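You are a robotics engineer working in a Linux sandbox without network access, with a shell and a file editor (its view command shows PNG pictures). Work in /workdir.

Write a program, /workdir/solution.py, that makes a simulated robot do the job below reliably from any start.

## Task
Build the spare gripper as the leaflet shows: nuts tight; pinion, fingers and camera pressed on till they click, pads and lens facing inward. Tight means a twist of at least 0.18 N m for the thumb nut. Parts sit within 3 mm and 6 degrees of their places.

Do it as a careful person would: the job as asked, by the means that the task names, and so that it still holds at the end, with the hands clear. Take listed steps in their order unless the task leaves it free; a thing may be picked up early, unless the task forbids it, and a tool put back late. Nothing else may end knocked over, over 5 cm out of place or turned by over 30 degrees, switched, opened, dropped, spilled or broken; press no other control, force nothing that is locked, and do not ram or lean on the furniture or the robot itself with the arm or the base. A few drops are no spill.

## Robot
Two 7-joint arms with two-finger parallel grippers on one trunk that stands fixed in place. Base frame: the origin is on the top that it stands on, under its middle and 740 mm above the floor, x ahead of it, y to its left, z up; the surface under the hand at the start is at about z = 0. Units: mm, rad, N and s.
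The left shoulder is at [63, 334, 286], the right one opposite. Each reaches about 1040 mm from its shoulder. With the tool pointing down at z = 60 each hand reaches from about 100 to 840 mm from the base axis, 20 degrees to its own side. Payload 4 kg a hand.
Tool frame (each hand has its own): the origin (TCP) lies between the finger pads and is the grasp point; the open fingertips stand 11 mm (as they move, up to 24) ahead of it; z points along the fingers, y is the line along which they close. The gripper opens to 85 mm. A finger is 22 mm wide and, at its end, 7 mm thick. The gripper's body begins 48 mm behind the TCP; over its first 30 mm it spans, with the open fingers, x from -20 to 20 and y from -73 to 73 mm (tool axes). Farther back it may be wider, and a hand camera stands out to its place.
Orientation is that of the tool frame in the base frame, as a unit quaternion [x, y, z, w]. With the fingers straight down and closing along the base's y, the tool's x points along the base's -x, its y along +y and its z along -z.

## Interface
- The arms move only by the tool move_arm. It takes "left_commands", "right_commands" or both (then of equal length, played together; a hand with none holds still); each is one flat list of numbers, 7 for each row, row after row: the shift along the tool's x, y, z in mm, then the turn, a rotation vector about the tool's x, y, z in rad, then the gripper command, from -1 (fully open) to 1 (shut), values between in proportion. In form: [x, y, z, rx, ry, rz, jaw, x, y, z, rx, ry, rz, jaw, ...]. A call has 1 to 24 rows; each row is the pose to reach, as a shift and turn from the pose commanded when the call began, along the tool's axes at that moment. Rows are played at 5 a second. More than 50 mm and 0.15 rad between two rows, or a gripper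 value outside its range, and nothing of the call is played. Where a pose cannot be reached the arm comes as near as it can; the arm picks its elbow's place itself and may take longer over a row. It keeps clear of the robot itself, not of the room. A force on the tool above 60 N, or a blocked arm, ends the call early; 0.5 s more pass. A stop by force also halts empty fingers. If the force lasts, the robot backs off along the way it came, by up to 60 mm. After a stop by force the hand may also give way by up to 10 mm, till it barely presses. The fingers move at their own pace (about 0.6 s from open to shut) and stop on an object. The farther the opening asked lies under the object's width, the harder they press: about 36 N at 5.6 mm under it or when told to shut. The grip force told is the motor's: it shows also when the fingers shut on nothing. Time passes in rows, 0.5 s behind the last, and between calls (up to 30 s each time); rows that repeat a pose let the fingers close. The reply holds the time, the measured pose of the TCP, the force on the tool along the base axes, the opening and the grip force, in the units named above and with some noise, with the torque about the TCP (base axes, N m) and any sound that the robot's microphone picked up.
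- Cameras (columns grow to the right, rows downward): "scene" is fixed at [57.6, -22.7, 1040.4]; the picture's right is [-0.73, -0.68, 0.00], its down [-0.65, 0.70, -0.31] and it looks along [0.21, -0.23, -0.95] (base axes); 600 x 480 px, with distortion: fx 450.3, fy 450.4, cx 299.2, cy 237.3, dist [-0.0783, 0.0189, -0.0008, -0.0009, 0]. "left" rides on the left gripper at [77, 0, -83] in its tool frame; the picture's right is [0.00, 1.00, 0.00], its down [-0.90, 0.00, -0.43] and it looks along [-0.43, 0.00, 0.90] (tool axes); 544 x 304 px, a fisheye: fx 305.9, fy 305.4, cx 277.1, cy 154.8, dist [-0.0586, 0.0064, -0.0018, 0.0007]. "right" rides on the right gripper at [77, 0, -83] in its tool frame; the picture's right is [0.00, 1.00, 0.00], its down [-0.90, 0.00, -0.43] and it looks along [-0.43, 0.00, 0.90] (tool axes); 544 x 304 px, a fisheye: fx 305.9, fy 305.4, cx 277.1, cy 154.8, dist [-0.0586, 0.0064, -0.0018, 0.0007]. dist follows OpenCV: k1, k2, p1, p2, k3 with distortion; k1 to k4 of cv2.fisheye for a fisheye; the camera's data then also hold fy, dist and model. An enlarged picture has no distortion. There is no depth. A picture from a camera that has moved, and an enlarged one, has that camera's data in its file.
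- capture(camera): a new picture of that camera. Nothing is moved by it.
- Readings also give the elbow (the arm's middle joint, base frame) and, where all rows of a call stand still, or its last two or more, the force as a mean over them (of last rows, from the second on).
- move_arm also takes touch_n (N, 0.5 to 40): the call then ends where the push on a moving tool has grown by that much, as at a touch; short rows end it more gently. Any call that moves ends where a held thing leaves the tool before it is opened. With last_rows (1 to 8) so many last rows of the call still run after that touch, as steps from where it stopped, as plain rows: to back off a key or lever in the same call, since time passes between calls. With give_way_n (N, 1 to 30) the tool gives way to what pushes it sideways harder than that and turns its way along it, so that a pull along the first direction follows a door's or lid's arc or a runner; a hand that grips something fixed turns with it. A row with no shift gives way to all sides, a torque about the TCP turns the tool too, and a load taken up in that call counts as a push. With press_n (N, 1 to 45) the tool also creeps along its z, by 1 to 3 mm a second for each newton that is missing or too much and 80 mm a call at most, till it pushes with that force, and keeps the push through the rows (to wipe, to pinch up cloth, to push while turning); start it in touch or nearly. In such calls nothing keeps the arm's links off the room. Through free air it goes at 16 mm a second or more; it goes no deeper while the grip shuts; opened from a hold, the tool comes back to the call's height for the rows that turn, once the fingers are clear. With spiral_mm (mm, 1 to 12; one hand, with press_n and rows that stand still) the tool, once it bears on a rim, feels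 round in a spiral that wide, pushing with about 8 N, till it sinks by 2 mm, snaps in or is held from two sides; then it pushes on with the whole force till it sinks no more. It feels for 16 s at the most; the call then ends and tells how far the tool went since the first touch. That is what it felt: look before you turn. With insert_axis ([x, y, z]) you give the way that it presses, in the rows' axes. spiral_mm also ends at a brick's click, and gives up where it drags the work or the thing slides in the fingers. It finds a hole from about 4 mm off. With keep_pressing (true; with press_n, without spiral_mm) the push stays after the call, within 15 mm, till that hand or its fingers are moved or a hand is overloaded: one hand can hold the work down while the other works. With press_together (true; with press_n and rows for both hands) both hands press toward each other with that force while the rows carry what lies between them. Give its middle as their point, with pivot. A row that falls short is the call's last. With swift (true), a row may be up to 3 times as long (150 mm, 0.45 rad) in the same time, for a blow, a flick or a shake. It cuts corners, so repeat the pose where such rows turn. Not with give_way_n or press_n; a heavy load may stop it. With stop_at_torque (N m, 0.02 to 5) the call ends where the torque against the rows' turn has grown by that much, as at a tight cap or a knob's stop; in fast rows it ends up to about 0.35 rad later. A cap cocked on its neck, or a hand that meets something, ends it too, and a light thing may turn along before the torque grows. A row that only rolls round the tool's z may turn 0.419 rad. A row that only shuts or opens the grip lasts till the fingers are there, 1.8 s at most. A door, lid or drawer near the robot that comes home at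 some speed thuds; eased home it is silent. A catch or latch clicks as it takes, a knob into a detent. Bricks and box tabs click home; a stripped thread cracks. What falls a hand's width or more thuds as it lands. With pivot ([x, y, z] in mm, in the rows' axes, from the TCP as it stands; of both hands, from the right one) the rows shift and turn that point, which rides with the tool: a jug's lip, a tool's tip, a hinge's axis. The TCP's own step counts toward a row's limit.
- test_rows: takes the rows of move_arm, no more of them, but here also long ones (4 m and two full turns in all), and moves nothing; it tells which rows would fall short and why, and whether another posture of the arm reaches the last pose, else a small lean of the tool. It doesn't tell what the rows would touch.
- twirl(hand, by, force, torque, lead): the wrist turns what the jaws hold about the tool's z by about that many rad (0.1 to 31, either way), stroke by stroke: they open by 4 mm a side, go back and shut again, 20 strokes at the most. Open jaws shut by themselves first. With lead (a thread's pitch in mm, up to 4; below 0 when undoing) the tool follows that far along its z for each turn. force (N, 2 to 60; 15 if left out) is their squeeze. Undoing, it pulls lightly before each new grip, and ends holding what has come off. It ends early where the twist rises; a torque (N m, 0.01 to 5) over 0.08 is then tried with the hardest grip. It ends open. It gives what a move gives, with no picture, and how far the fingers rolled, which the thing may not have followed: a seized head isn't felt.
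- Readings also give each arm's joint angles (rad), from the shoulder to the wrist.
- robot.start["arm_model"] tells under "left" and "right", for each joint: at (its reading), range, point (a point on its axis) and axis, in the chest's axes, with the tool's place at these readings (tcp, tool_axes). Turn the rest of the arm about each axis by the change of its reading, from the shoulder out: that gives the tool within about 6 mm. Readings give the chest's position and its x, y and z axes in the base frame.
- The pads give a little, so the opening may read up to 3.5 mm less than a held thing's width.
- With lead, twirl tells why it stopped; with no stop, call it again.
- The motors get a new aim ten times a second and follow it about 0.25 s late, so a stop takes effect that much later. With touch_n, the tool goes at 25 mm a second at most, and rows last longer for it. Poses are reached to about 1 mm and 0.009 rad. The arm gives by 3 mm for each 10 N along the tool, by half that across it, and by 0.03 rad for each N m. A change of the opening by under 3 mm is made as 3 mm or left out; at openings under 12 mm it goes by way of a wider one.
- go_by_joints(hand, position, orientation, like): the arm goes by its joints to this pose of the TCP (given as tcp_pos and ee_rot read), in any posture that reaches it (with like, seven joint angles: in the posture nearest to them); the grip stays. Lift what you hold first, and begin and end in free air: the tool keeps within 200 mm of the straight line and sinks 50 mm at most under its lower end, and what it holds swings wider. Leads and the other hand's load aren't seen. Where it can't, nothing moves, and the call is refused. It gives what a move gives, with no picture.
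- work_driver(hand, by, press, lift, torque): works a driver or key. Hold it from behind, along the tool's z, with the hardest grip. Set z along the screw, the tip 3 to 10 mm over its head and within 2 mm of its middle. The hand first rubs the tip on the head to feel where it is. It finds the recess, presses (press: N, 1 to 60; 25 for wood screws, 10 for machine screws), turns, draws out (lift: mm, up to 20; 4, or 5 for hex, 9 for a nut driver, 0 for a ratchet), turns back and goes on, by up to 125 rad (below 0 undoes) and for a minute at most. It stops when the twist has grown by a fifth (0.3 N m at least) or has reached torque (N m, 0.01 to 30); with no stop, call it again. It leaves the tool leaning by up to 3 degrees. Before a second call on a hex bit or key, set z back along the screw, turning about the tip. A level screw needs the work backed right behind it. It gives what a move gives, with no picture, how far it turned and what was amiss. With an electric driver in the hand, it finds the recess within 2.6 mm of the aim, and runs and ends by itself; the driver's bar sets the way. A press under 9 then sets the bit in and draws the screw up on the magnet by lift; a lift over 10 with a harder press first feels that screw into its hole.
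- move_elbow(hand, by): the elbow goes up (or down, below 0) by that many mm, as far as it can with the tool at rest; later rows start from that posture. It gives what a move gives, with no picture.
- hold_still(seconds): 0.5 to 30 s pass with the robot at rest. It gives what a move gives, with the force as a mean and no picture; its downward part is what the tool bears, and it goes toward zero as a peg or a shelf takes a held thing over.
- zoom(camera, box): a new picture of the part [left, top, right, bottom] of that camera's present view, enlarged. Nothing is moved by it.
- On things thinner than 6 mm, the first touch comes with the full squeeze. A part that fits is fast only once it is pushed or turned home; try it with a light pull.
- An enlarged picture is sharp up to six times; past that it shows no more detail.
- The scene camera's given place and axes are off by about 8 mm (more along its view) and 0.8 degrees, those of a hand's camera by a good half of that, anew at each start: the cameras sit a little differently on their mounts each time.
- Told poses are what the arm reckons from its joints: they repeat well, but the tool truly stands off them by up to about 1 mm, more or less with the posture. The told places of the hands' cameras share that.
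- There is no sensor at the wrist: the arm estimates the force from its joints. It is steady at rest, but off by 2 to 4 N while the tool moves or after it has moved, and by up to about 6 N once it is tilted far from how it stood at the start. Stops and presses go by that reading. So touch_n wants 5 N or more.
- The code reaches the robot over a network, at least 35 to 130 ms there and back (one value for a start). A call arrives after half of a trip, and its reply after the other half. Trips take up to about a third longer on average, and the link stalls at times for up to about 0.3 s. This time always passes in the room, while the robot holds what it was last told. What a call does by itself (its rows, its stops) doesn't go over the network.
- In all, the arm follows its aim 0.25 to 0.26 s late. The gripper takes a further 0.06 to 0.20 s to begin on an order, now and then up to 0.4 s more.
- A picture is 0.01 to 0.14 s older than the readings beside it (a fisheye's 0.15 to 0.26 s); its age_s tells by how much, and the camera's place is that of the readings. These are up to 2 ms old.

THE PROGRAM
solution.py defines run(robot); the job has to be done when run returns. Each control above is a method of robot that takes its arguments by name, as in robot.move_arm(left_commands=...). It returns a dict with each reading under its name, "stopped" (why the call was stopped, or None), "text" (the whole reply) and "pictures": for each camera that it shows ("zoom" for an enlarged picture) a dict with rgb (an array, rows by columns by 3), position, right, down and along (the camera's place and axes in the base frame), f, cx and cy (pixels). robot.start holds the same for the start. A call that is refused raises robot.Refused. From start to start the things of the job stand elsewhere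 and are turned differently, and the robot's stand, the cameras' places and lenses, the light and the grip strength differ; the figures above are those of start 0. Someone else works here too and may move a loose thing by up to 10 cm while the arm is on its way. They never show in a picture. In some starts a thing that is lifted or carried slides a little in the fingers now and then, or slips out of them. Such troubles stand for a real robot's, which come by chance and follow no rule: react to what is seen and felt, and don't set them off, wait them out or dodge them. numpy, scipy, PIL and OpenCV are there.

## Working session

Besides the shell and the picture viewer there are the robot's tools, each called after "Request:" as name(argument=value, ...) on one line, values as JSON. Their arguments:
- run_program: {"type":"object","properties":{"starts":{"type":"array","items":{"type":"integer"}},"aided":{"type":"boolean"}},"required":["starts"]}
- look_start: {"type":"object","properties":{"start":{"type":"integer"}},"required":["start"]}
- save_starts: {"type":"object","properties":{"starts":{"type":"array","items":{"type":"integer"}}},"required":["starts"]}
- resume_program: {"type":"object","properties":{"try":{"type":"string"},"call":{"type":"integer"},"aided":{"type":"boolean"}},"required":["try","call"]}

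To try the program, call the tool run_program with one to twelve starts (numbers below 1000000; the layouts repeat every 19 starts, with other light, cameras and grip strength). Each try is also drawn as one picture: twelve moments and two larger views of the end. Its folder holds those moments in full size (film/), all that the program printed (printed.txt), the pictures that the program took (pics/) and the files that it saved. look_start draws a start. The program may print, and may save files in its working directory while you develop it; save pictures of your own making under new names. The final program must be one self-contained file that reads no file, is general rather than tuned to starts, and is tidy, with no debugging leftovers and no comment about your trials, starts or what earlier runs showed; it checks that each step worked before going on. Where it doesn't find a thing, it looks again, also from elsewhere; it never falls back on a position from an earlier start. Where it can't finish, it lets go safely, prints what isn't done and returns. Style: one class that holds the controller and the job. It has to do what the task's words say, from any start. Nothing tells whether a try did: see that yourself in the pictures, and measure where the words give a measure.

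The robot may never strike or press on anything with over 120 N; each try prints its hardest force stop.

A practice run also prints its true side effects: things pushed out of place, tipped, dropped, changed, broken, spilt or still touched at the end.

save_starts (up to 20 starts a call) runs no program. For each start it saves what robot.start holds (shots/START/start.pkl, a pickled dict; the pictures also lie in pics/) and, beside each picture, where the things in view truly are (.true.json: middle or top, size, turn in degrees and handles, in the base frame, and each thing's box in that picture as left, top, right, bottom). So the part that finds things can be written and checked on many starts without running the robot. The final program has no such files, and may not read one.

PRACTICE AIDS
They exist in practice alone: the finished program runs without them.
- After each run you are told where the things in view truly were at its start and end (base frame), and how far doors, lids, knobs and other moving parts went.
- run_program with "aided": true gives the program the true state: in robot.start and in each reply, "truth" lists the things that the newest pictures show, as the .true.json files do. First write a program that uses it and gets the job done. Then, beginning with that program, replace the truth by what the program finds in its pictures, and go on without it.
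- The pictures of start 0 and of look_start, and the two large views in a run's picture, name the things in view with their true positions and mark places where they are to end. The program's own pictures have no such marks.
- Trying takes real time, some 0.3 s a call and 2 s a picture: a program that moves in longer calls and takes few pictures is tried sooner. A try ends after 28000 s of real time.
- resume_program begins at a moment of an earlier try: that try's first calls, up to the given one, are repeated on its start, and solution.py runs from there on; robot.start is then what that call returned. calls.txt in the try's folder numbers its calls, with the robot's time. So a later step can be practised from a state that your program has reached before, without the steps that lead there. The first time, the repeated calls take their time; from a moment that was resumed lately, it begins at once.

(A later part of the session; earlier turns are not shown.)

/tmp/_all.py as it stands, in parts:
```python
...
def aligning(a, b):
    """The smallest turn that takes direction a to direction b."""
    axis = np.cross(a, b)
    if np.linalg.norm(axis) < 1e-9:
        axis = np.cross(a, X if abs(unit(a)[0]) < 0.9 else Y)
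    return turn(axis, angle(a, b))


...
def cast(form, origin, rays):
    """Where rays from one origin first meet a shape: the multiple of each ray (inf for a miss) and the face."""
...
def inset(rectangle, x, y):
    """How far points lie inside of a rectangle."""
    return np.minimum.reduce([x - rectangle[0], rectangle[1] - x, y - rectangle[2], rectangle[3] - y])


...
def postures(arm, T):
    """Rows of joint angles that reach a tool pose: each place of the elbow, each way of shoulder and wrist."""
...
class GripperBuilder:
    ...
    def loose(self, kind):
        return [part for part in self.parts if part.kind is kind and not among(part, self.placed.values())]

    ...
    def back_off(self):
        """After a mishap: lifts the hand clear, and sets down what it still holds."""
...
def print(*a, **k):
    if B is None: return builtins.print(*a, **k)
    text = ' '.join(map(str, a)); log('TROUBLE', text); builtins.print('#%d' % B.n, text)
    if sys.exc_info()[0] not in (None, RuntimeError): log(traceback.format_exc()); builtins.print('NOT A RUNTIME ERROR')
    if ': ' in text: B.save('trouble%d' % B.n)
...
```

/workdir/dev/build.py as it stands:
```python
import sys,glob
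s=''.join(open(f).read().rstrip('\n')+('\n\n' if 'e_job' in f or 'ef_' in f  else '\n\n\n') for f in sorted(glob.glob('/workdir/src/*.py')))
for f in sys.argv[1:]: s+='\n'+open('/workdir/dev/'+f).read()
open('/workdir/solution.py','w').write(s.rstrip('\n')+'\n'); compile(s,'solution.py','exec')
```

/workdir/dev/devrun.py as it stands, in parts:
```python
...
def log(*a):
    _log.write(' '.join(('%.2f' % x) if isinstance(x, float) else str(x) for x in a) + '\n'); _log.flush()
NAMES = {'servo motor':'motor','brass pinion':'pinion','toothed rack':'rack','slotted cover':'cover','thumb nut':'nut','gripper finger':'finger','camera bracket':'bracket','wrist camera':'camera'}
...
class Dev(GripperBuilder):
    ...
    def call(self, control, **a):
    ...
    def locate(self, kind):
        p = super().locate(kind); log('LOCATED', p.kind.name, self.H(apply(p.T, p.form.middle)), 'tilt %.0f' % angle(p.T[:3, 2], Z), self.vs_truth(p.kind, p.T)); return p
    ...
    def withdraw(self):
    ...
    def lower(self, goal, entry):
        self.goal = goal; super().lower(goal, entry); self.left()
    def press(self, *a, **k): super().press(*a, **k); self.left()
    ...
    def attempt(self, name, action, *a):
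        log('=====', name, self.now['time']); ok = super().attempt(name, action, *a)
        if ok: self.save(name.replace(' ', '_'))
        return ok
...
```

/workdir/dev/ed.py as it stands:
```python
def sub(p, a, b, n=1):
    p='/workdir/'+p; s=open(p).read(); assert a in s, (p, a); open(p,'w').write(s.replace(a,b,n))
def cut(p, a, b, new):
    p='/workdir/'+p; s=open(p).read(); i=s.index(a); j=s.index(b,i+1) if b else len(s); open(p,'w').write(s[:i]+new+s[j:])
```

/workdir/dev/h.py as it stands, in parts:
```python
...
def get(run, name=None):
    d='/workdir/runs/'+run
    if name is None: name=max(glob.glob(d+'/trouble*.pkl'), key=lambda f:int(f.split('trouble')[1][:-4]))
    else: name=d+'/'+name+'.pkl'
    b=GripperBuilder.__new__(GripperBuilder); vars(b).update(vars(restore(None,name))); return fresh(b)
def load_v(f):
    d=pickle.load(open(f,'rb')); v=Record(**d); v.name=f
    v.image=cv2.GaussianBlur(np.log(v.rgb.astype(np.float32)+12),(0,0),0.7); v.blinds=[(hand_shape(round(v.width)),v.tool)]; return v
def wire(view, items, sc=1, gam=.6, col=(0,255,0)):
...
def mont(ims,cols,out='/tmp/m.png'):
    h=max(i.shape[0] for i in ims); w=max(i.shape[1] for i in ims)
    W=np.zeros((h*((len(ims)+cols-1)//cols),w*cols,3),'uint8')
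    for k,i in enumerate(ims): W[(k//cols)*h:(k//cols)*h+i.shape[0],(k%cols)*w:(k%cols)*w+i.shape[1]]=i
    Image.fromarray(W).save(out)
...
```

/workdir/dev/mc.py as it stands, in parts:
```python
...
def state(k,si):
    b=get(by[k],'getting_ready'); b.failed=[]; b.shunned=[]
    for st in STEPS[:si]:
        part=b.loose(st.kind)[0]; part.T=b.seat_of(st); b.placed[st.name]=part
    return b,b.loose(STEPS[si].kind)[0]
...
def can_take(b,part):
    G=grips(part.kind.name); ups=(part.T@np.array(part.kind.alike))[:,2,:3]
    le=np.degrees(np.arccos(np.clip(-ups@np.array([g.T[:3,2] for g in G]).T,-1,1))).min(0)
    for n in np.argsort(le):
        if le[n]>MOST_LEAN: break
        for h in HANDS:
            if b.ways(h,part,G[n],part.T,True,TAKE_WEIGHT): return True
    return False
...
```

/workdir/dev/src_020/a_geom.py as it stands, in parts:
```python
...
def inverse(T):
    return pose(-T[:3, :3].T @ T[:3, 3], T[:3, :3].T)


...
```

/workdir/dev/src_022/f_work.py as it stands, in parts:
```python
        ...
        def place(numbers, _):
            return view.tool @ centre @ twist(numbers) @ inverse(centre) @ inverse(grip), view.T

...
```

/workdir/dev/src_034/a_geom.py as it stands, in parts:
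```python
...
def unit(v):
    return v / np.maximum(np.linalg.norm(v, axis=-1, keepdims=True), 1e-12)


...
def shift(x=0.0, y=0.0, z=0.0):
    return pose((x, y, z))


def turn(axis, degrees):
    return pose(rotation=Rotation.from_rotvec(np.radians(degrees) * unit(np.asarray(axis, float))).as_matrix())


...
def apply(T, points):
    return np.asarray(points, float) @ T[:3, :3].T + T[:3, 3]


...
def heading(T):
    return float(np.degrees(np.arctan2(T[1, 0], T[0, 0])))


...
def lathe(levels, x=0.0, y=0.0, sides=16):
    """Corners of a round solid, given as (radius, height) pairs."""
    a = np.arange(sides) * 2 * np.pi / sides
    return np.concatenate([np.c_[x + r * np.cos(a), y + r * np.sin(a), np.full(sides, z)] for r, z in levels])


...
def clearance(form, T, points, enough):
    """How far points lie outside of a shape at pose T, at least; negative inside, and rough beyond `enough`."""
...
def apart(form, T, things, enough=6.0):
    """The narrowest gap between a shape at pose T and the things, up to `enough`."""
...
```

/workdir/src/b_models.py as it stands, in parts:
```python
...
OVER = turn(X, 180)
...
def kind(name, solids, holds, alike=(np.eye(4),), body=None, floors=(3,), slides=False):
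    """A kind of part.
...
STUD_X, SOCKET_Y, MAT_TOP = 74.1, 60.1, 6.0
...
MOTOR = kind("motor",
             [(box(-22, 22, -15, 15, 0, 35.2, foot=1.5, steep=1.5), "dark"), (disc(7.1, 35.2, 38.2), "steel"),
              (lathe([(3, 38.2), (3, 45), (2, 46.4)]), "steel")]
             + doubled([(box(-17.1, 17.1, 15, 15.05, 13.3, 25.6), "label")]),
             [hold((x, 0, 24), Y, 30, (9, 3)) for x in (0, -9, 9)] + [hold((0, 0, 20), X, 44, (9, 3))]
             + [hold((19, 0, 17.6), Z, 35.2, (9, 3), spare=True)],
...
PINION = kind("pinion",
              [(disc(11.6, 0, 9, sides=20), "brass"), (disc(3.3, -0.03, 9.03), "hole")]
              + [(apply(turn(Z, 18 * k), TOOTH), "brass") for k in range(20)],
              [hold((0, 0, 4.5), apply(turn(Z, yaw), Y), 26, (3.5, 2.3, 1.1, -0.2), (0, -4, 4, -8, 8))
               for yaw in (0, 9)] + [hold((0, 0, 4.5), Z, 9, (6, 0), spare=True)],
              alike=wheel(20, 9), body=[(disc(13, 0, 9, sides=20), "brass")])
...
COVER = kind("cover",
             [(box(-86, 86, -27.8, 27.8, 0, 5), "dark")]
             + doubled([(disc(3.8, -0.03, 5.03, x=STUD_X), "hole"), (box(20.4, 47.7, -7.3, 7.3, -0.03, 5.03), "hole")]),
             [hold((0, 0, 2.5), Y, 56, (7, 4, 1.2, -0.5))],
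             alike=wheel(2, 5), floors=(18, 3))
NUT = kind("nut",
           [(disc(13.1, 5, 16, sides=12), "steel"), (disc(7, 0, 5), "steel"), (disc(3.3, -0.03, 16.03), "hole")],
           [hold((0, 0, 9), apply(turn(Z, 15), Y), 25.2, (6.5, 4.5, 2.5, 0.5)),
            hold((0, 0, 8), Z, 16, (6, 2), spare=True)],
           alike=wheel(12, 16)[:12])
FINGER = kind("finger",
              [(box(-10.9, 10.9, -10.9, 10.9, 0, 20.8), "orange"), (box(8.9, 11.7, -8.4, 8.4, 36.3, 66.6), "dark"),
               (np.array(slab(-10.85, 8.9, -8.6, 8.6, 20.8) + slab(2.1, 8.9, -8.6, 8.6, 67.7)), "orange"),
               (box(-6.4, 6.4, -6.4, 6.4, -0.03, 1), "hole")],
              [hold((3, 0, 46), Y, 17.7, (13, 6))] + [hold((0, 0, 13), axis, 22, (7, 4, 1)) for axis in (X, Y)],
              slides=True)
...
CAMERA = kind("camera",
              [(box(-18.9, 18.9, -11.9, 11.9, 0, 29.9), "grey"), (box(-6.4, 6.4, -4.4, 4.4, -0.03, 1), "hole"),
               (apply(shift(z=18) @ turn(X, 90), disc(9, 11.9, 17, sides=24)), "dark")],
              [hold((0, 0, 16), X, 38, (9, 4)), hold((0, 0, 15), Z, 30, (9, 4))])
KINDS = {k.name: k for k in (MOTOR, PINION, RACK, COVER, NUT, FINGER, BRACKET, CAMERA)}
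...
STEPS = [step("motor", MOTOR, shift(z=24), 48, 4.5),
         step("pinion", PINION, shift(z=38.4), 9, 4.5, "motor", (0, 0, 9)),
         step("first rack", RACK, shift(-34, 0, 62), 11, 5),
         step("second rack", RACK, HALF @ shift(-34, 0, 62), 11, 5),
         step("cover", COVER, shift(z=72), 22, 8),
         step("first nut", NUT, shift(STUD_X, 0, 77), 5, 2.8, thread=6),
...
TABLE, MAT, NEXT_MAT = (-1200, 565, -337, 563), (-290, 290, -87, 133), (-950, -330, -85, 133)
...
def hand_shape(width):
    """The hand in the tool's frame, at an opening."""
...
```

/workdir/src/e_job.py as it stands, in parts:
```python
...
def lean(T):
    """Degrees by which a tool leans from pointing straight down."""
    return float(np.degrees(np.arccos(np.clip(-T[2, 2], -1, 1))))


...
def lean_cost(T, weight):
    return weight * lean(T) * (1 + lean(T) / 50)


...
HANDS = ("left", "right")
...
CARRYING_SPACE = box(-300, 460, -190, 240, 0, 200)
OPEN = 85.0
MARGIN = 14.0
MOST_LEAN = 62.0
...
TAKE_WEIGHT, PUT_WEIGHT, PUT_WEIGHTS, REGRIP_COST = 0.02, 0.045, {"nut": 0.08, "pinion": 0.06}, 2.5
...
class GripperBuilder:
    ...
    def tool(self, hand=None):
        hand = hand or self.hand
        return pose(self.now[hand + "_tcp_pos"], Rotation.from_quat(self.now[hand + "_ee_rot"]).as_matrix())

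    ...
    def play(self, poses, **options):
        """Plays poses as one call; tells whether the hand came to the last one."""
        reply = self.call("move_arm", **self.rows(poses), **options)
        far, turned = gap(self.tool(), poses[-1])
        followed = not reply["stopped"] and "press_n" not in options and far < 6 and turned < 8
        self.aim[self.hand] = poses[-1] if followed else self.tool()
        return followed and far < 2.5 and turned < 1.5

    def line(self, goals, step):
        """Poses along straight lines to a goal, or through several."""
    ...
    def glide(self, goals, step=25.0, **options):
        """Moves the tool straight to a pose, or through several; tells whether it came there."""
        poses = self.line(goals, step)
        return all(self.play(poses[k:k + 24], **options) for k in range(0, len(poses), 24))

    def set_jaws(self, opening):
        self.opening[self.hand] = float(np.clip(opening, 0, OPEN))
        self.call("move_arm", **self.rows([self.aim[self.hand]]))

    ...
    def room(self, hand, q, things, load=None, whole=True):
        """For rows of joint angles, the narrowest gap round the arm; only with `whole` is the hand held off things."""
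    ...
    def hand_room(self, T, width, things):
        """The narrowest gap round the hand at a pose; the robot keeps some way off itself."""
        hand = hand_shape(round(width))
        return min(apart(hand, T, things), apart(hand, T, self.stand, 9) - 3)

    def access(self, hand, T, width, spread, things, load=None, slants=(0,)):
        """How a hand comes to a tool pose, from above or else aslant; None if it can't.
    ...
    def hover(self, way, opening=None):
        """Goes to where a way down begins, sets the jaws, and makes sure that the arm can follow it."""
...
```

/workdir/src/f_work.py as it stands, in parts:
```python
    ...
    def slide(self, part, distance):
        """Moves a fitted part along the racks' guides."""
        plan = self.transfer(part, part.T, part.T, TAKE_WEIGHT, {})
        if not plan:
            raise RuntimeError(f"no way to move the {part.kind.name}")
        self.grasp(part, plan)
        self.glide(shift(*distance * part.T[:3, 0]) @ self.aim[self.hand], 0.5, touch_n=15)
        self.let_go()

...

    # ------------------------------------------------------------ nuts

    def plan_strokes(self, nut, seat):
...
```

```bash
cd /workdir; export OMP_NUM_THREADS=1 OPENBLAS_NUM_THREADS=1; sed -n 1,74p src/a_geom.py; python - <<'E'
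exec(open('/workdir/dev/ed.py').read())
sub('src/e_job.py','''OPEN = 85.0
''','''FUNNEL = lathe([(28, 8), (45, 15), (35, 45), (70, 45), (45, 100), (95, 100), (60, 200), (140, 200)], sides=12)
OPEN = 85.0
''')
sub('src/f_work.py','''    # ------------------------------------------------------------ nuts
''','''    # ------------------------------------------------------------ parts that lie too cramped to be gripped

    def shoves(self, part):
        """Level shifts for which a part has room, first those that bring it to the most open place."""
        things, found = self.things(part) + self.stand, []
        eased, middle = shift(z=1.5) @ part.T, apply(part.T, part.form.middle) * [1, 1, 0]
        least = apart(part.form, eased, things + self.floors, 0) - 1
        for azimuth in range(0, 360, 15):
            for length in range(10, 81, 10):
                move = apply(turn(Z, heading(self.site) + azimuth), length * X)
                if apart(part.form, shift(*move) @ eased, things + self.floors, 0) < least:
                    break
                rooms = np.min([clearance(thing.form, thing.T, middle + move + FUNNEL, 15) for thing in things], 0)
                rim = inset(TABLE, *apply(inverse(self.site), middle + move)[:2])
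                if length % 30 == 20:
                    worth = np.clip(rooms / 15, 0, 1).mean() + min(rim, 150) / 200 + 0.01 * self.chance.normal()
                    found.append((worth, move))
        return [move for _, move in sorted(found, key=lambda pair: -pair[0])]

    def way_behind(self, part, move):
        """The cheapest way down to where the shut fingertips can push a part by a level shift; or None."""
        beads, ahead, hand_form = apply(part.T, part.form.beads), unit(move), hand_shape(0)
        middle, others, found = beads.mean(0), self.things(part), []
        lane = beads[np.abs((beads - middle) @ np.cross(Z, ahead)) < 12]
        rear = middle + ahead * (((lane - middle) @ ahead).min() - 3)
        heights = [z for z in (2, MAT_TOP + 2) if z > lane[:, 2].min() - 12] or [lane[:, 2].min() + 2]
        for pitch, yaw, height in itertools.product((0, 20, -20, 40, -40), range(0, 360, 45), heights):
            R = turn(Z, np.degrees(np.arctan2(move[1], move[0])) + yaw) @ OVER @ turn(Y, pitch)
            pads = apply(R, hand_form.beads)
            low = pads[pads[:, 2] < pads[:, 2].min() + np.ptp(lane[:, 2])]
            spot = rear - low.mean(0) - ahead * ((low - low.mean(0)) @ ahead).max()
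            T = shift(*spot[:2], height - low[:, 2].min()) @ R
            track = [shift(*share * move) @ T for share in np.linspace(1, 0, 6)]
            if height > lane[:, 2].max() - 3 or any(
                    apart(hand_form, P, self.floors, 1) < 0.3 or self.hand_room(P, 0, others) < 1 for P in track):
                continue
            for hand in HANDS:
                q = postures(self.arms[hand], track[0])
                if len(q) and self.room(hand, q, others, whole=False).max() > 8:
                    found.append(self.access(hand, T, 0, 0, self.things(), slants=(0, 35, -35)))
        return min(filter(None, found), key=lambda way: way.cost + lean_cost(way.T, TAKE_WEIGHT), default=None)

    def shove(self, part):
        """Pushes a part toward more open room with the shut fingertips; tells whether there was a way to."""
        for move in self.shoves(part):
            way = self.way_behind(part, move)
            if way:
                self.hover(way, 0)
                if not (self.glide(way.near) and self.glide([way.over, way.T], 5, touch_n=10)):
                    raise RuntimeError(f"the hand met something beside the {part.kind.name}")
                self.glide(shift(*move) @ way.T, 3, touch_n=10)
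                part.T = shift(*(self.tool() - way.T)[:2, 3]) @ part.T
                self.glide([way.T, way.over, way.hover], 15)
                self.set_jaws(OPEN)
                return True
        return False

    # ------------------------------------------------------------ nuts
''')
sub('src/f_work.py','''            if not plan:
                for other in [*self.parts, part]:''','''            if not plan and self.shove(part):
                continue
            if not plan:
                for other in [*self.parts, part]:''')
E
cat > /tmp/t10.py <<'E'
nm=__name__; __name__='x'
exec(open('/workdir/dev/mc.py').read())
__name__=nm
def job3(ro):
    (k,si,T,ok,t),o=ro; b,p=state(k,si); p.T=T; txt='%d %s %s at %s:'%(k,STEPS[si].name,(T[2,:3]*10).round(),apply(inverse(b.site)@T,p.form.middle).round())
    for n in range(3):
        t=time.process_time()
        for i,m in enumerate(b.shoves(p)):
            w=b.way_behind(p,m)
            if w: break
        else: return txt+' NOWAY %.0fs'%(time.process_time()-t)
        txt+=' #%d %.0fmm lean %.0f %.0fs'%(i,np.linalg.norm(m),lean(w.T),time.process_time()-t)
        p.T=shift(*m)@p.T
        if p.kind is COVER or can_take(b,p): return txt+' ok'
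    return txt+' STILL'
if __name__=='__main__':
    F=[ro for ro in pickle.load(open('/tmp/mc2.pkl','rb')) if not ro[1][0]]
    F=[f for f in F if f[0][1]!=4]+[f for f in F if f[0][1]==4][:4]
    with Pool(2) as p:
        for r in p.imap(job3,F): builtins.print(r,flush=True)
E
time timeout 570 python /tmp/t10.py
```

```text
"""Builds the spare gripper: finds the parts with the hand cameras and fits them in the leaflet's order."""
import itertools
import re
from functools import lru_cache
from types import SimpleNamespace as Record

import cv2
import numpy as np
from numpy.linalg import inv as inverse
from scipy import ndimage
from scipy.spatial import ConvexHull, cKDTree
from scipy.spatial.transform import Rotation

X, Y, Z = np.eye(3)


# ---------------------------------------------------------------- poses (4 x 4 matrices, mm)

def unit(v):
    return v / np.maximum(np.linalg.norm(v, axis=-1, keepdims=True), 1e-12)


def pose(position=(0, 0, 0), rotation=np.eye(3)):
    T = np.eye(4)
    T[:3, :3], T[:3, 3] = rotation, position
    return T


def shift(x=0.0, y=0.0, z=0.0):
    return pose((x, y, z))


def turn(axis, degrees):
    return pose(rotation=Rotation.from_rotvec(np.radians(degrees) * unit(np.asarray(axis, float))).as_matrix())


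def twist(step):
    """The pose given by a shift and a rotation vector."""
    return pose(step[:3], Rotation.from_rotvec(step[3:6]).as_matrix())


def twist_of(T):
    return np.r_[T[:3, 3], Rotation.from_matrix(T[:3, :3]).as_rotvec()]


def apply(T, points):
    return np.asarray(points, float) @ T[:3, :3].T + T[:3, 3]


def angle(a, b):
    """Degrees between two directions."""
    return float(np.degrees(np.arccos(np.clip(unit(a) @ unit(b), -1, 1))))


def gap(A, B):
    """Distance (mm) and angle (degrees) between two poses."""
    step = twist_of(inverse(A) @ B)
    return np.linalg.norm(step[:3]), np.degrees(np.linalg.norm(step[3:]))


def heading(T):
    return float(np.degrees(np.arctan2(T[1, 0], T[0, 0])))


def aligning(a, b):
    """The smallest turn that takes direction a to direction b."""
    axis = np.cross(a, b)
    if np.linalg.norm(axis) < 1e-9:
        axis = np.cross(a, X if abs(unit(a)[0]) < 0.9 else Y)
    return turn(axis, angle(a, b))


# ---------------------------------------------------------------- shapes made of convex solids

2 camera [ 0.  0. 10.] at [265.  51.  21.]: #0 80mm lean 40 0s ok
5 pinion [-10.   2.   0.] at [ -83. -144.   13.]: #52 20mm lean 40 6s NOWAY 10s
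6 first nut [10.  3.  0.] at [-158.  -86.   19.]: #40 20mm lean 40 5s #51 20mm lean 20 5s NOWAY 8s
8 second finger [-10.  -0.   0.] at [  -3. -231.   11.]: #7 80mm lean 40 2s ok
9 pinion [-0. -0. 10.] at [-317.  -20.    4.]: #26 20mm lean 40 2s ok
10 first nut [10.  3. -0.] at [ -27. -170.   13.]: #46 20mm lean 40 8s #42 20mm lean 40 7s #45 20mm lean 40 7s STILL
11 first nut [ 6. -1.  8.] at [-141. -165.   11.]: #45 20mm lean 40 7s #59 20mm lean 40 9s NOWAY 10s
15 first finger [  0. -10.  -0.] at [-104.  132.   16.]: #0 80mm lean 40 0s ok
16 first nut [ -0.   0. -10.] at [-54. -63.  14.]: #8 80mm lean 0 2s ok
16 bracket [ 0. 10.  0.] at [114. -39.  10.]: #6 80mm lean 0 1s ok
17 second nut [  0.   0. -10.] at [-220. -106.    8.]: #35 20mm lean 40 6s #44 20mm lean 40 6s NOWAY 8s
18 camera [-0. -0. 10.] at [  87. -188.   15.]: #3 80mm lean 20 2s ok
2 second nut [ 0.  0. 10.] at [-316.  -29.    8.]: #30 20mm lean 20 4s #23 20mm lean 40 4s NOWAY 10s
4 second finger [ 0. 10. -0.] at [-64. -62.  16.]: #3 80mm lean 20 1s ok
9 pinion [-10.   2.  -0.] at [-167.   -7.   19.]: #39 20mm lean 40 5s ok
13 second nut [ -0.   0. -10.] at [-192.  -28.   14.]: #48 20mm lean 40 6s NOWAY 8s
18 first nut [ 6. -1.  8.] at [-170.   60.   17.]: #7 80mm lean 0 2s ok
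2 second nut [ 6. -1.  8.] at [-302.    9.   11.]: #1 80mm lean 40 1s ok
13 second nut [10.  3.  0.] at [-246.  -30.   19.]: #48 20mm lean 40 6s NOWAY 9s
18 first nut [ 0. -0. 10.] at [-269.  -38.   14.]: #41 20mm lean 40 5s ok
18 first finger [10.  0. -3.] at [-115.   69.   13.]: #3 80mm lean 20 1s ok
2 second nut [ 6. -1.  8.] at [-321.   15.   11.]: #25 50mm lean 20 4s #19 20mm lean 20 3s #26 20mm lean 40 4s STILL
5 second finger [  0. -10.  -0.] at [-118.    9.   16.]: #10 80mm lean 40 2s ok
6 first nut [ 6. -1.  8.] at [-122.    2.   17.]: #0 80mm lean 0 0s ok
6 first finger [  0. -10.  -0.] at [ 34. 256.  10.]: #6 80mm lean 40 2s ok
8 camera [-10.   0.   0.] at [ -1. -71.  25.]: #32 80mm lean 20 7s #4 80mm lean 0 1s ok
9 pinion [-10.   2.  -0.] at [-264.  -45.   19.]: #59 20mm lean 40 6s NOWAY 7s
10 pinion [-10.   2.  -0.] at [-271. -103.   13.]: #45 20mm lean 40 7s #47 20mm lean 40 6s NOWAY 9s
13 pinion [ 0.  0. 10.] at [-165.  -52.   10.]: NOWAY 7s
17 first finger [ -0. -10.  -0.] at [-14. 102.  16.]: #28 20mm lean 40 6s ok
18 second finger [-10.   0.   0.] at [35. 87. 17.]: #26 80mm lean 0 5s #1 80mm lean 0 1s ok
3 cover [ 0. 10.  0.] at [194. 127.  34.]: #1 50mm lean 0 1s ok
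5 cover [-0. 10.  0.] at [194.  98.  34.]: #0 80mm lean 0 1s ok
12 cover [-0. 10. -0.] at [143.  49.  34.]: #0 80mm lean 0 1s ok
14 cover [-0. 10.  0.] at [209.  90.  34.]: #2 80mm lean 20 1s ok
real	2m47.708s
user	5m31.589s
sys	0m0.302s
```

```bash
cd /workdir; export OMP_NUM_THREADS=1 OPENBLAS_NUM_THREADS=1; cat > /tmp/t11.py <<'E'
nm=__name__; __name__='x'
exec(open('/workdir/dev/mc.py').read())
__name__=nm
def job3(a):
    run,n,k=a
    b=get(run,'noplan%d'%n); b.failed=[]
    p=max(b.loose(KINDS[k]),key=lambda p:p.tries); txt='%s %d %s %s'%(run,n,k,apply(inverse(b.site)@p.T,p.form.middle).round(1))
    for n in range(3):
        if can_take(b,p): return txt+' ok'
        t=time.process_time()
        for i,m in enumerate(b.shoves(p)):
            w=b.way_behind(p,m)
            if w: break
        else: return txt+' NOWAY %.0fs'%(time.process_time()-t)
        txt+=' #%d %s lean %.0f %.0fs'%(i,(m@b.site[:3,:3]).round(),lean(w.T),time.process_time()-t)
        p.T=shift(*m)@p.T
    return txt+' STILL'
if __name__=='__main__':
    with Pool(2) as p:
        for r in p.imap(job3,[('034_start119',211,'motor'),('034_start123',194,'pinion'),('034_start123',209,'pinion'),('034_start123',228,'pinion'),('034_start128',286,'rack'),('034_start124',624,'finger')]): builtins.print(r,flush=True)
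E
time timeout 570 python /tmp/t11.py; grep "LOCATED pinion\|^plan" runs/034_start123/log.txt | cut -c1-160
```

```text
034_start119 211 motor [-318.8   -4.6   19.4] ok
034_start123 194 pinion [-307.6  -43.4    6.2] #34 [  5. -19.  -0.] lean 40 2s NOWAY 4s
034_start123 209 pinion [-307.3  -42.9    6.9] #25 [  5. -19.  -0.] lean 40 2s NOWAY 4s
034_start123 228 pinion [-307.3  -42.7    6.8] #30 [  5. -19.  -0.] lean 40 2s NOWAY 4s
034_start128 286 rack [-39.7 112.8  14.7] ok
034_start124 624 finger [ 57.7 -81.1  16.9] #1 [ 77. -21.  -0.] lean 0 1s ok
plan 1.04 right leans 0.22 0.05 w 30 gc 0.00 hov 75 to [ 0.  0. 24.] cpu 0.28
plan 5.88 right leans 45.63 45.00 w 44 gc 0.90 hov 75 to [380. -40.   0.] cpu 6.16
plan 0.88 right leans 0.19 0.05 w 30 gc 0.00 hov 75 to [ 0.  0. 24.] cpu 0.07
LOCATED pinion [-302.04  -44.27    9.18] tilt 15 TRUE [-1.4 -1.8 -0.4] tilt 15
plan 7.02 right leans 38.27 45.00 w 26 gc 1.93 hov 127 to [-160.  100.    6.] cpu 36.98
LOCATED pinion [-307.42  -43.46    5.78] tilt 0 TRUE [-1.2 -1.2 -0. ] tilt 0
LOCATED pinion [-307.09  -43.01    6.53] tilt 0 TRUE [-1.8 -1.2 -0.8] tilt 0
LOCATED pinion [-307.08  -42.81    6.38] tilt 0 TRUE [-1.9 -1.4 -0.6] tilt 0
LOCATED pinion [-307.26  -43.49    5.61] tilt 0 TRUE [-1.3 -1.   0.2] tilt 0
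LOCATED pinion [-307.08  -42.99    6.45] tilt 0 TRUE [-1.8 -1.3 -0.7] tilt 0
LOCATED pinion [-307.03  -42.92    6.25] tilt 0 TRUE [-1.9 -1.3 -0.5] tilt 0
LOCATED pinion [-307.37  -43.45    5.54] tilt 0 TRUE [-1.3 -1.1  0.2] tilt 0
real	1m29.618s
user	2m18.460s
sys	0m0.195s
```

```bash
cd /workdir; export OMP_NUM_THREADS=1 OPENBLAS_NUM_THREADS=1; cat > /tmp/t12.py <<'E'
exec(open('/workdir/dev/h.py').read())
b=get('034_start123','noplan194'); b.failed=[]
part=b.loose(PINION)[0]
M=b.shoves(part); print([tuple((m@b.site[:3,:3]).round()[:2].tolist()) for m in M[:14]])
others=b.things(part); hand_form=hand_shape(0)
for L in (20,50,80):
  move=b.site[:3,1]*L
  beads=apply(part.T,part.form.beads); ahead=unit(move); middle=beads.mean(0); lane = beads[np.abs((beads - middle) @ np.cross(Z, ahead)) < 12]
  rear = middle + ahead * (((lane - middle) @ ahead).min() - 3)
  for pitch,yaw,height in itertools.product((0,20,-20,40,-40),range(0,360,45),(2,8)):
    R = turn(Z, np.degrees(np.arctan2(move[1], move[0])) + yaw) @ OVER @ turn(Y, pitch)
    pads = apply(R, hand_form.beads)
    low = pads[pads[:, 2] < pads[:, 2].min() + np.ptp(lane[:, 2])]
    spot = rear - low.mean(0) - ahead * ((low - low.mean(0)) @ ahead).max()
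    T = shift(*spot[:2], height - low[:, 2].min()) @ R
    track = [shift(*share * move) @ T for share in np.linspace(1, 0, 6)]
    fl=min(apart(hand_form,P,b.floors,1) for P in track); r=min(apart(hand_form,P,others) for P in track); st=min(apart(hand_form,P,b.stand,9) for P in track)
    if L==50 and height==2 and min(r,st)>-8:
        print(pitch,yaw,height,round(fl,1),round(r,1),round(st,1),[len(postures(b.arms[h],T)) for h in HANDS],[bool(b.access(h,T,0,0,b.things(),slants=(0,35,-35))) for h in HANDS], round(b.hand_room(T,0,[part]),1))
E
python /tmp/t12.py; ls runs/034_start123/*ident.jpg | tail -4
```

```text
[(57.0, 57.0), (21.0, 77.0), (40.0, 69.0), (25.0, 43.0), (13.0, 48.0), (35.0, 35.0), (0.0, 80.0), (-21.0, -77.0), (0.0, 50.0), (5.0, 19.0), (10.0, 17.0), (14.0, 14.0), (-40.0, -69.0), (69.0, 40.0)]
20 180 2 1 -3.8 3.4 [0, 26] [False, False] 0.4
-20 0 2 1 -3.8 3.4 [0, 26] [False, False] 0.4
40 180 2 1 -3.8 9 [0, 25] [False, False] 1.9
-40 0 2 1 -3.8 9 [0, 25] [False, False] 1.9
runs/034_start123/f076_0_ident.jpg
runs/034_start123/f077_0_ident.jpg
runs/034_start123/f078_0_ident.jpg
runs/034_start123/f078_1_ident.jpg
```

```bash
cd /workdir; export OMP_NUM_THREADS=1 OPENBLAS_NUM_THREADS=1; python - <<'E'
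exec(open('/workdir/dev/ed.py').read())
cut('src/f_work.py','''    def way_behind(''','''    def shove(self''','''    def way_behind(self, part, move):
        """A way down to where the shut fingertips can push a part by a level shift, leaning little; or None."""
        beads, ahead, hand_form = apply(part.T, part.form.beads), unit(move), hand_shape(0)
        middle, others, found = beads.mean(0), self.things(part), []
        lane = beads[np.abs((beads - middle) @ np.cross(Z, ahead)) < 12]
        rear, (bottom, top) = middle + ahead * (((lane - middle) @ ahead).min() - 4), np.sort(lane[:, 2])[[0, -1]]
        heights = [z for z in (2, MAT_TOP + 2) if bottom - 12 < z < top - 3] or [bottom + 2]
        for tilt in (0, 20, 38, 54):
            for side, yaw, height in itertools.product(range(0, 360 if tilt else 1, 45), range(0, 360, 45), heights):
                R = aligning(X, ahead) @ turn(apply(turn(Z, side), X), tilt) @ turn(Z, yaw) @ OVER
                pads = apply(R, hand_form.beads)
                low = pads[pads[:, 2] < pads[:, 2].min() + top - height]
                spot = rear - low.mean(0) - ahead * ((low - low.mean(0)) @ ahead).max()
                T = shift(*spot[:2], height - low[:, 2].min()) @ R
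                track = [shift(*share * move) @ T for share in np.linspace(1, 0, 6)]
                if all(apart(hand_form, P, self.floors, 1) > 0.3 and self.hand_room(P, 0, others) > 1 for P in track):
                    for hand in HANDS:
                        q = postures(self.arms[hand], track[0])
                        if len(q) and self.room(hand, q, others, whole=False).max() > 8:
                            found.append(self.access(hand, T, 0, 0, self.things(), slants=(0, 35, -35)))
            if any(found):
                return min(filter(None, found), key=lambda way: way.cost)
        return None

''')
E
time timeout 280 python /tmp/t11.py; timeout 290 python /tmp/t10.py | grep -v "s ok$"
```

```text
034_start119 211 motor [-318.8   -4.6   19.4] ok
034_start123 194 pinion [-307.6  -43.4    6.2] #3 [25. 43. -0.] lean 38 1s #36 [  5. -19.  -0.] lean 54 4s NOWAY 10s
034_start123 209 pinion [-307.3  -42.9    6.9] #20 [-13. -48.  -0.] lean 38 6s #32 [ 0. 20.  0.] lean 54 11s #20 [-10. -17.   0.] lean 38 6s STILL
034_start123 228 pinion [-307.3  -42.7    6.8] #18 [ -5. -19.  -0.] lean 38 5s #15 [ 0. 20.  0.] lean 54 5s #25 [ -5. -19.  -0.] lean 20 7s STILL
034_start128 286 rack [-39.7 112.8  14.7] ok
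034_start124 624 finger [ 57.7 -81.1  16.9] #1 [ 77. -21.  -0.] lean 0 1s ok
9 pinion [-10.   2.  -0.] at [-264.  -45.   19.]: #52 20mm lean 54 30s NOWAY 38s
real	2m16.363s
user	3m43.662s
sys	0m0.133s
```

```bash
cd /workdir; export OMP_NUM_THREADS=1 OPENBLAS_NUM_THREADS=1; python - <<'E'
exec(open('/workdir/dev/ed.py').read())
sub('src/f_work.py','''        eased, middle = shift(z=1.5) @ part.T, apply(part.T, part.form.middle) * [1, 1, 0]
        least = apart(part.form, eased, things + self.floors, 0) - 1
''','''        middle = apply(part.T, part.form.middle) * [1, 1, 0]
        least = apart(part.form, part.T, things + self.floors, 0) - 1
''')
sub('src/f_work.py','shift(*move) @ eased,','shift(*move) @ part.T,')
E
cat > /tmp/t12.py <<'E'
nm=__name__; __name__='x'
exec(open('/workdir/dev/mc.py').read())
__name__=nm
def f(dy):
    b=get('034_start123','noplan194'); b.failed=[]
    part=b.loose(PINION)[0]; move=b.site[:3,1]*dy; w=dy and b.way_behind(part,move)
    part.T=shift(*move)@part.T; t=time.process_time()
    return dy, w and round(lean(w.T)), can_take(b,part), round(time.process_time()-t)
if __name__=='__main__':
    b=get('034_start123','noplan194'); print(b.site[2], b.floors[0].T[2], b.housing.T[2], b.loose(PINION)[0].T[2])
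    with Pool(2) as p:
        for r in p.imap(f,(-50,-20,0,20,35,50,65,80,110)): builtins.print(r,flush=True)
E
timeout 570 python /tmp/t12.py
```

```text
[ 0.   -0.    1.   -0.91] [ 0.   -0.    1.   -0.19] [ 0.    0.    1.   -0.23] [-0.   -0.    1.    0.51]
(-50, None, False, 25)
(-20, 20, False, 19)
(0, 0, False, 20)
(20, None, True, 4)
(35, None, True, 1)
(50, None, True, 1)
(65, None, True, 1)
(80, None, True, 1)
(110, None, True, 1)
```

```bash
cd /workdir; cat > /tmp/t6.py <<'E'
exec(open('/workdir/dev/h.py').read())
d='/workdir/runs/034_start123/'
fs=sorted(glob.glob(d+'*wide.v'))[-2:]
b=get('034_start123','noplan194')
ims=[wire(load_v(f),[(t.form,t.T) for t in b.fixed+b.stand],1) for f in fs]
mont(ims,2)
E
python /tmp/t6.py
```

```text
(no output)
```

View /tmp/m.png

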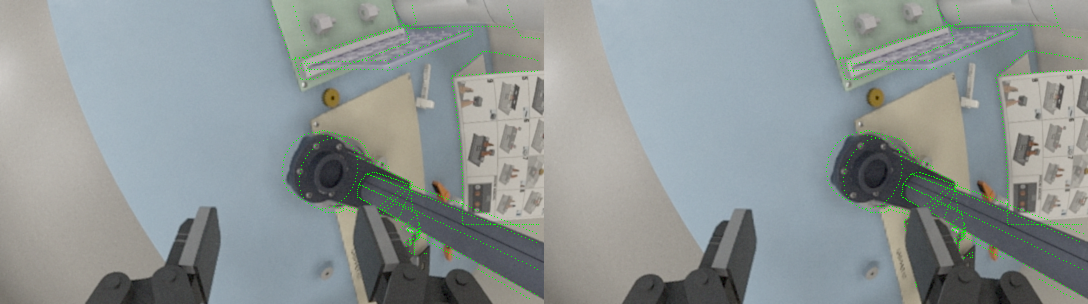

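```bash
cd /workdir; cat > dev/x2.py <<'E'
def true_of(b, part):
    b.call('capture', camera=b.hand)
    c = apply(part.T, part.form.middle)
    ts = [t for t in b.now['truth'] if NAMES.get(t['name']) == part.kind.name]
    return min(ts, key=lambda t: np.linalg.norm(t['centre'] - c)) if ts else None
def drag(b, kind, tilt, force):
    part = b.locate(kind); t0 = true_of(b, part); part.tries += 1
    mid = apply(part.T, part.form.beads).mean(0)
    reach, _ = cast(part.form, apply(inverse(part.T), mid + 200 * Z), (-Z @ part.T[:3, :3])[None])
    top = mid + (200 - reach[0]) * Z if np.isfinite(reach[0]) else None
    if top is None: log('no top'); return
    for move in b.shoves(part):
        move = unit(move) * 30
        for yaw, hand in itertools.product(range(0, 360, 45), HANDS):
            R = turn(Z, yaw) @ OVER @ turn(Y, tilt); pads = apply(R, hand_shape(0).beads); low = pads[pads[:, 2] < pads[:, 2].min() + .5].mean(0)
            T = shift(*top - low + 3 * Z) @ R
            way = b.hand_room(shift(*move) @ T, 0, b.things(part)) > 1 and b.access(hand, T, 0, 0, b.things(part))
            if way: break
        if way: break
    b.hover(way, 0); b.lower(shift(z=-3) @ way.T, 5)
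    b.press(force, 0.8)
    a = b.aim[b.hand]
    b.play(b.line(shift(*move) @ a, 3), press_n=force, insert_axis=(-a[2, :3]).tolist())
    b.glide([shift(z=20) @ b.tool(), way.hover]); b.set_jaws(OPEN)
    part.T = shift(*move) @ part.T; t1 = true_of(b, part)
    builtins.print('DRAG', kind.name, tilt, force, 'z0 %.0f' % t0['centre'][2], 'asked', move.round(), 'went', t1 and (np.array(t1['centre']) - t0['centre']).round(), t0['tilt'], t1 and t1['tilt'])
def main(robot):
    b = Dev(robot); b.attempt('getting ready', b.get_ready)
    for kind, tilt, force in ((PINION, 0, 6), (PINION, 45, 6), (PINION, 30, 12), (NUT, 0, 6), (NUT, 45, 6), (NUT, 30, 12), (FINGER, 0, 6), (FINGER, 45, 6), (CAMERA, 30, 6), (MOTOR, 30, 6)):
        try: drag(b, kind, tilt, force)
        except RuntimeError as e: builtins.print(kind.name, e); b.back_off()
    b.withdraw()
E
python dev/build.py devrun.py x2.py
```

```text
(no output)
```

Request:
run_program(starts=[5], aided=true)

```text
start 5: the program ran to its end; ended at 206 s after 107 calls; force stops 0; side effects: none; picture: runs/035_start5/film.png
truly, at the start (base frame, mm): servo motor middle [225.0, -158.0, 29.0], turned -106.0 degrees; toothed rack middle [381.0, -181.0, 16.0], turned -80.0 degrees; toothed rack middle [359.0, -470.0, 17.0], turned -45.0 degrees; slotted cover middle [267.0, -669.0, 21.0], turned -98.0 degrees; camera bracket middle [207.0, -710.0, 47.0], turned -90.0 degrees; thumb nut middle [378.0, -322.0, 8.0], turned -86.0 degrees; gripper finger middle [-4.0, -667.0, 10.0], turned -7.0 degrees; thumb nut middle [22.0, -503.0, 8.0], turned -150.0 degrees; gripper finger middle [172.0, -303.0, 16.0], turned 154.0 degrees; brass pinion middle [59.0, -413.0, 5.0], turned -27.0 degrees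; wrist camera middle [376.0, -590.0, 15.0], turned -91.0 degrees; stand leaflet middle [641.0, 150.0, 133.0], turned -90.0 degrees; small peg board middle [212.0, -109.0, 79.0], turned 180.0 degrees; hexagon plug middle [251.0, -62.0, 18.0], turned -90.0 degrees; hexagon plug middle [251.0, -2.0, 18.0], turned -90.0 degrees; gripper housing middle [199.0, -470.0, 47.0], turned -90.0 degrees
truly, at the end (base frame, mm): servo motor middle [225.0, -158.0, 29.0], turned -106.0 degrees; toothed rack middle [381.0, -181.0, 16.0], turned -80.0 degrees; toothed rack middle [359.0, -470.0, 17.0], turned -45.0 degrees; slotted cover middle [267.0, -669.0, 21.0], turned -98.0 degrees; camera bracket middle [207.0, -710.0, 47.0], turned -90.0 degrees; thumb nut middle [378.0, -322.0, 8.0], turned -86.0 degrees; gripper finger middle [-4.0, -667.0, 10.0], turned -7.0 degrees; thumb nut middle [22.0, -503.0, 8.0], turned -150.0 degrees; gripper finger middle [172.0, -303.0, 16.0], turned 154.0 degrees; brass pinion middle [59.0, -413.0, 5.0], turned -27.0 degrees; wrist camera middle [376.0, -590.0, 15.0], turned -91.0 degrees; gripper housing middle [199.0, -470.0, 47.0], turned -90.0 degrees; small peg board middle [212.0, -109.0, 79.0], turned 180.0 degrees; stand gusset middle [262.0, 415.0, 59.0], turned -90.0 degrees; stand gusset middle [152.0, 415.0, 59.0], turned -90.0 degrees; stand upright middle [215.0, 363.0, 13.0], turned -90.0 degrees
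#107 Traceback (most recent call last):
  File "solution.py", line 2230, in run
    try: main(robot)
         ~~~~^^^^^^^
  File "solution.py", line 2263, in main
    try: drag(b, kind, tilt, force)
         ~~~~^^^^^^^^^^^^^^^^^^^^^^
  File "solution.py", line 2253, in drag
    b.hover(way, 0); b.lower(shift(z=-3) @ way.T, 5)
    ~~~~~~~^^^^^^^^
  File "solution.py", line 1466, in hover
    self.failed.append((way.hand, way.T))
                        ^^^^^^^^
AttributeError: 'numpy.bool' object has no attribute 'hand'

NOT A RUNTIME ERROR
```

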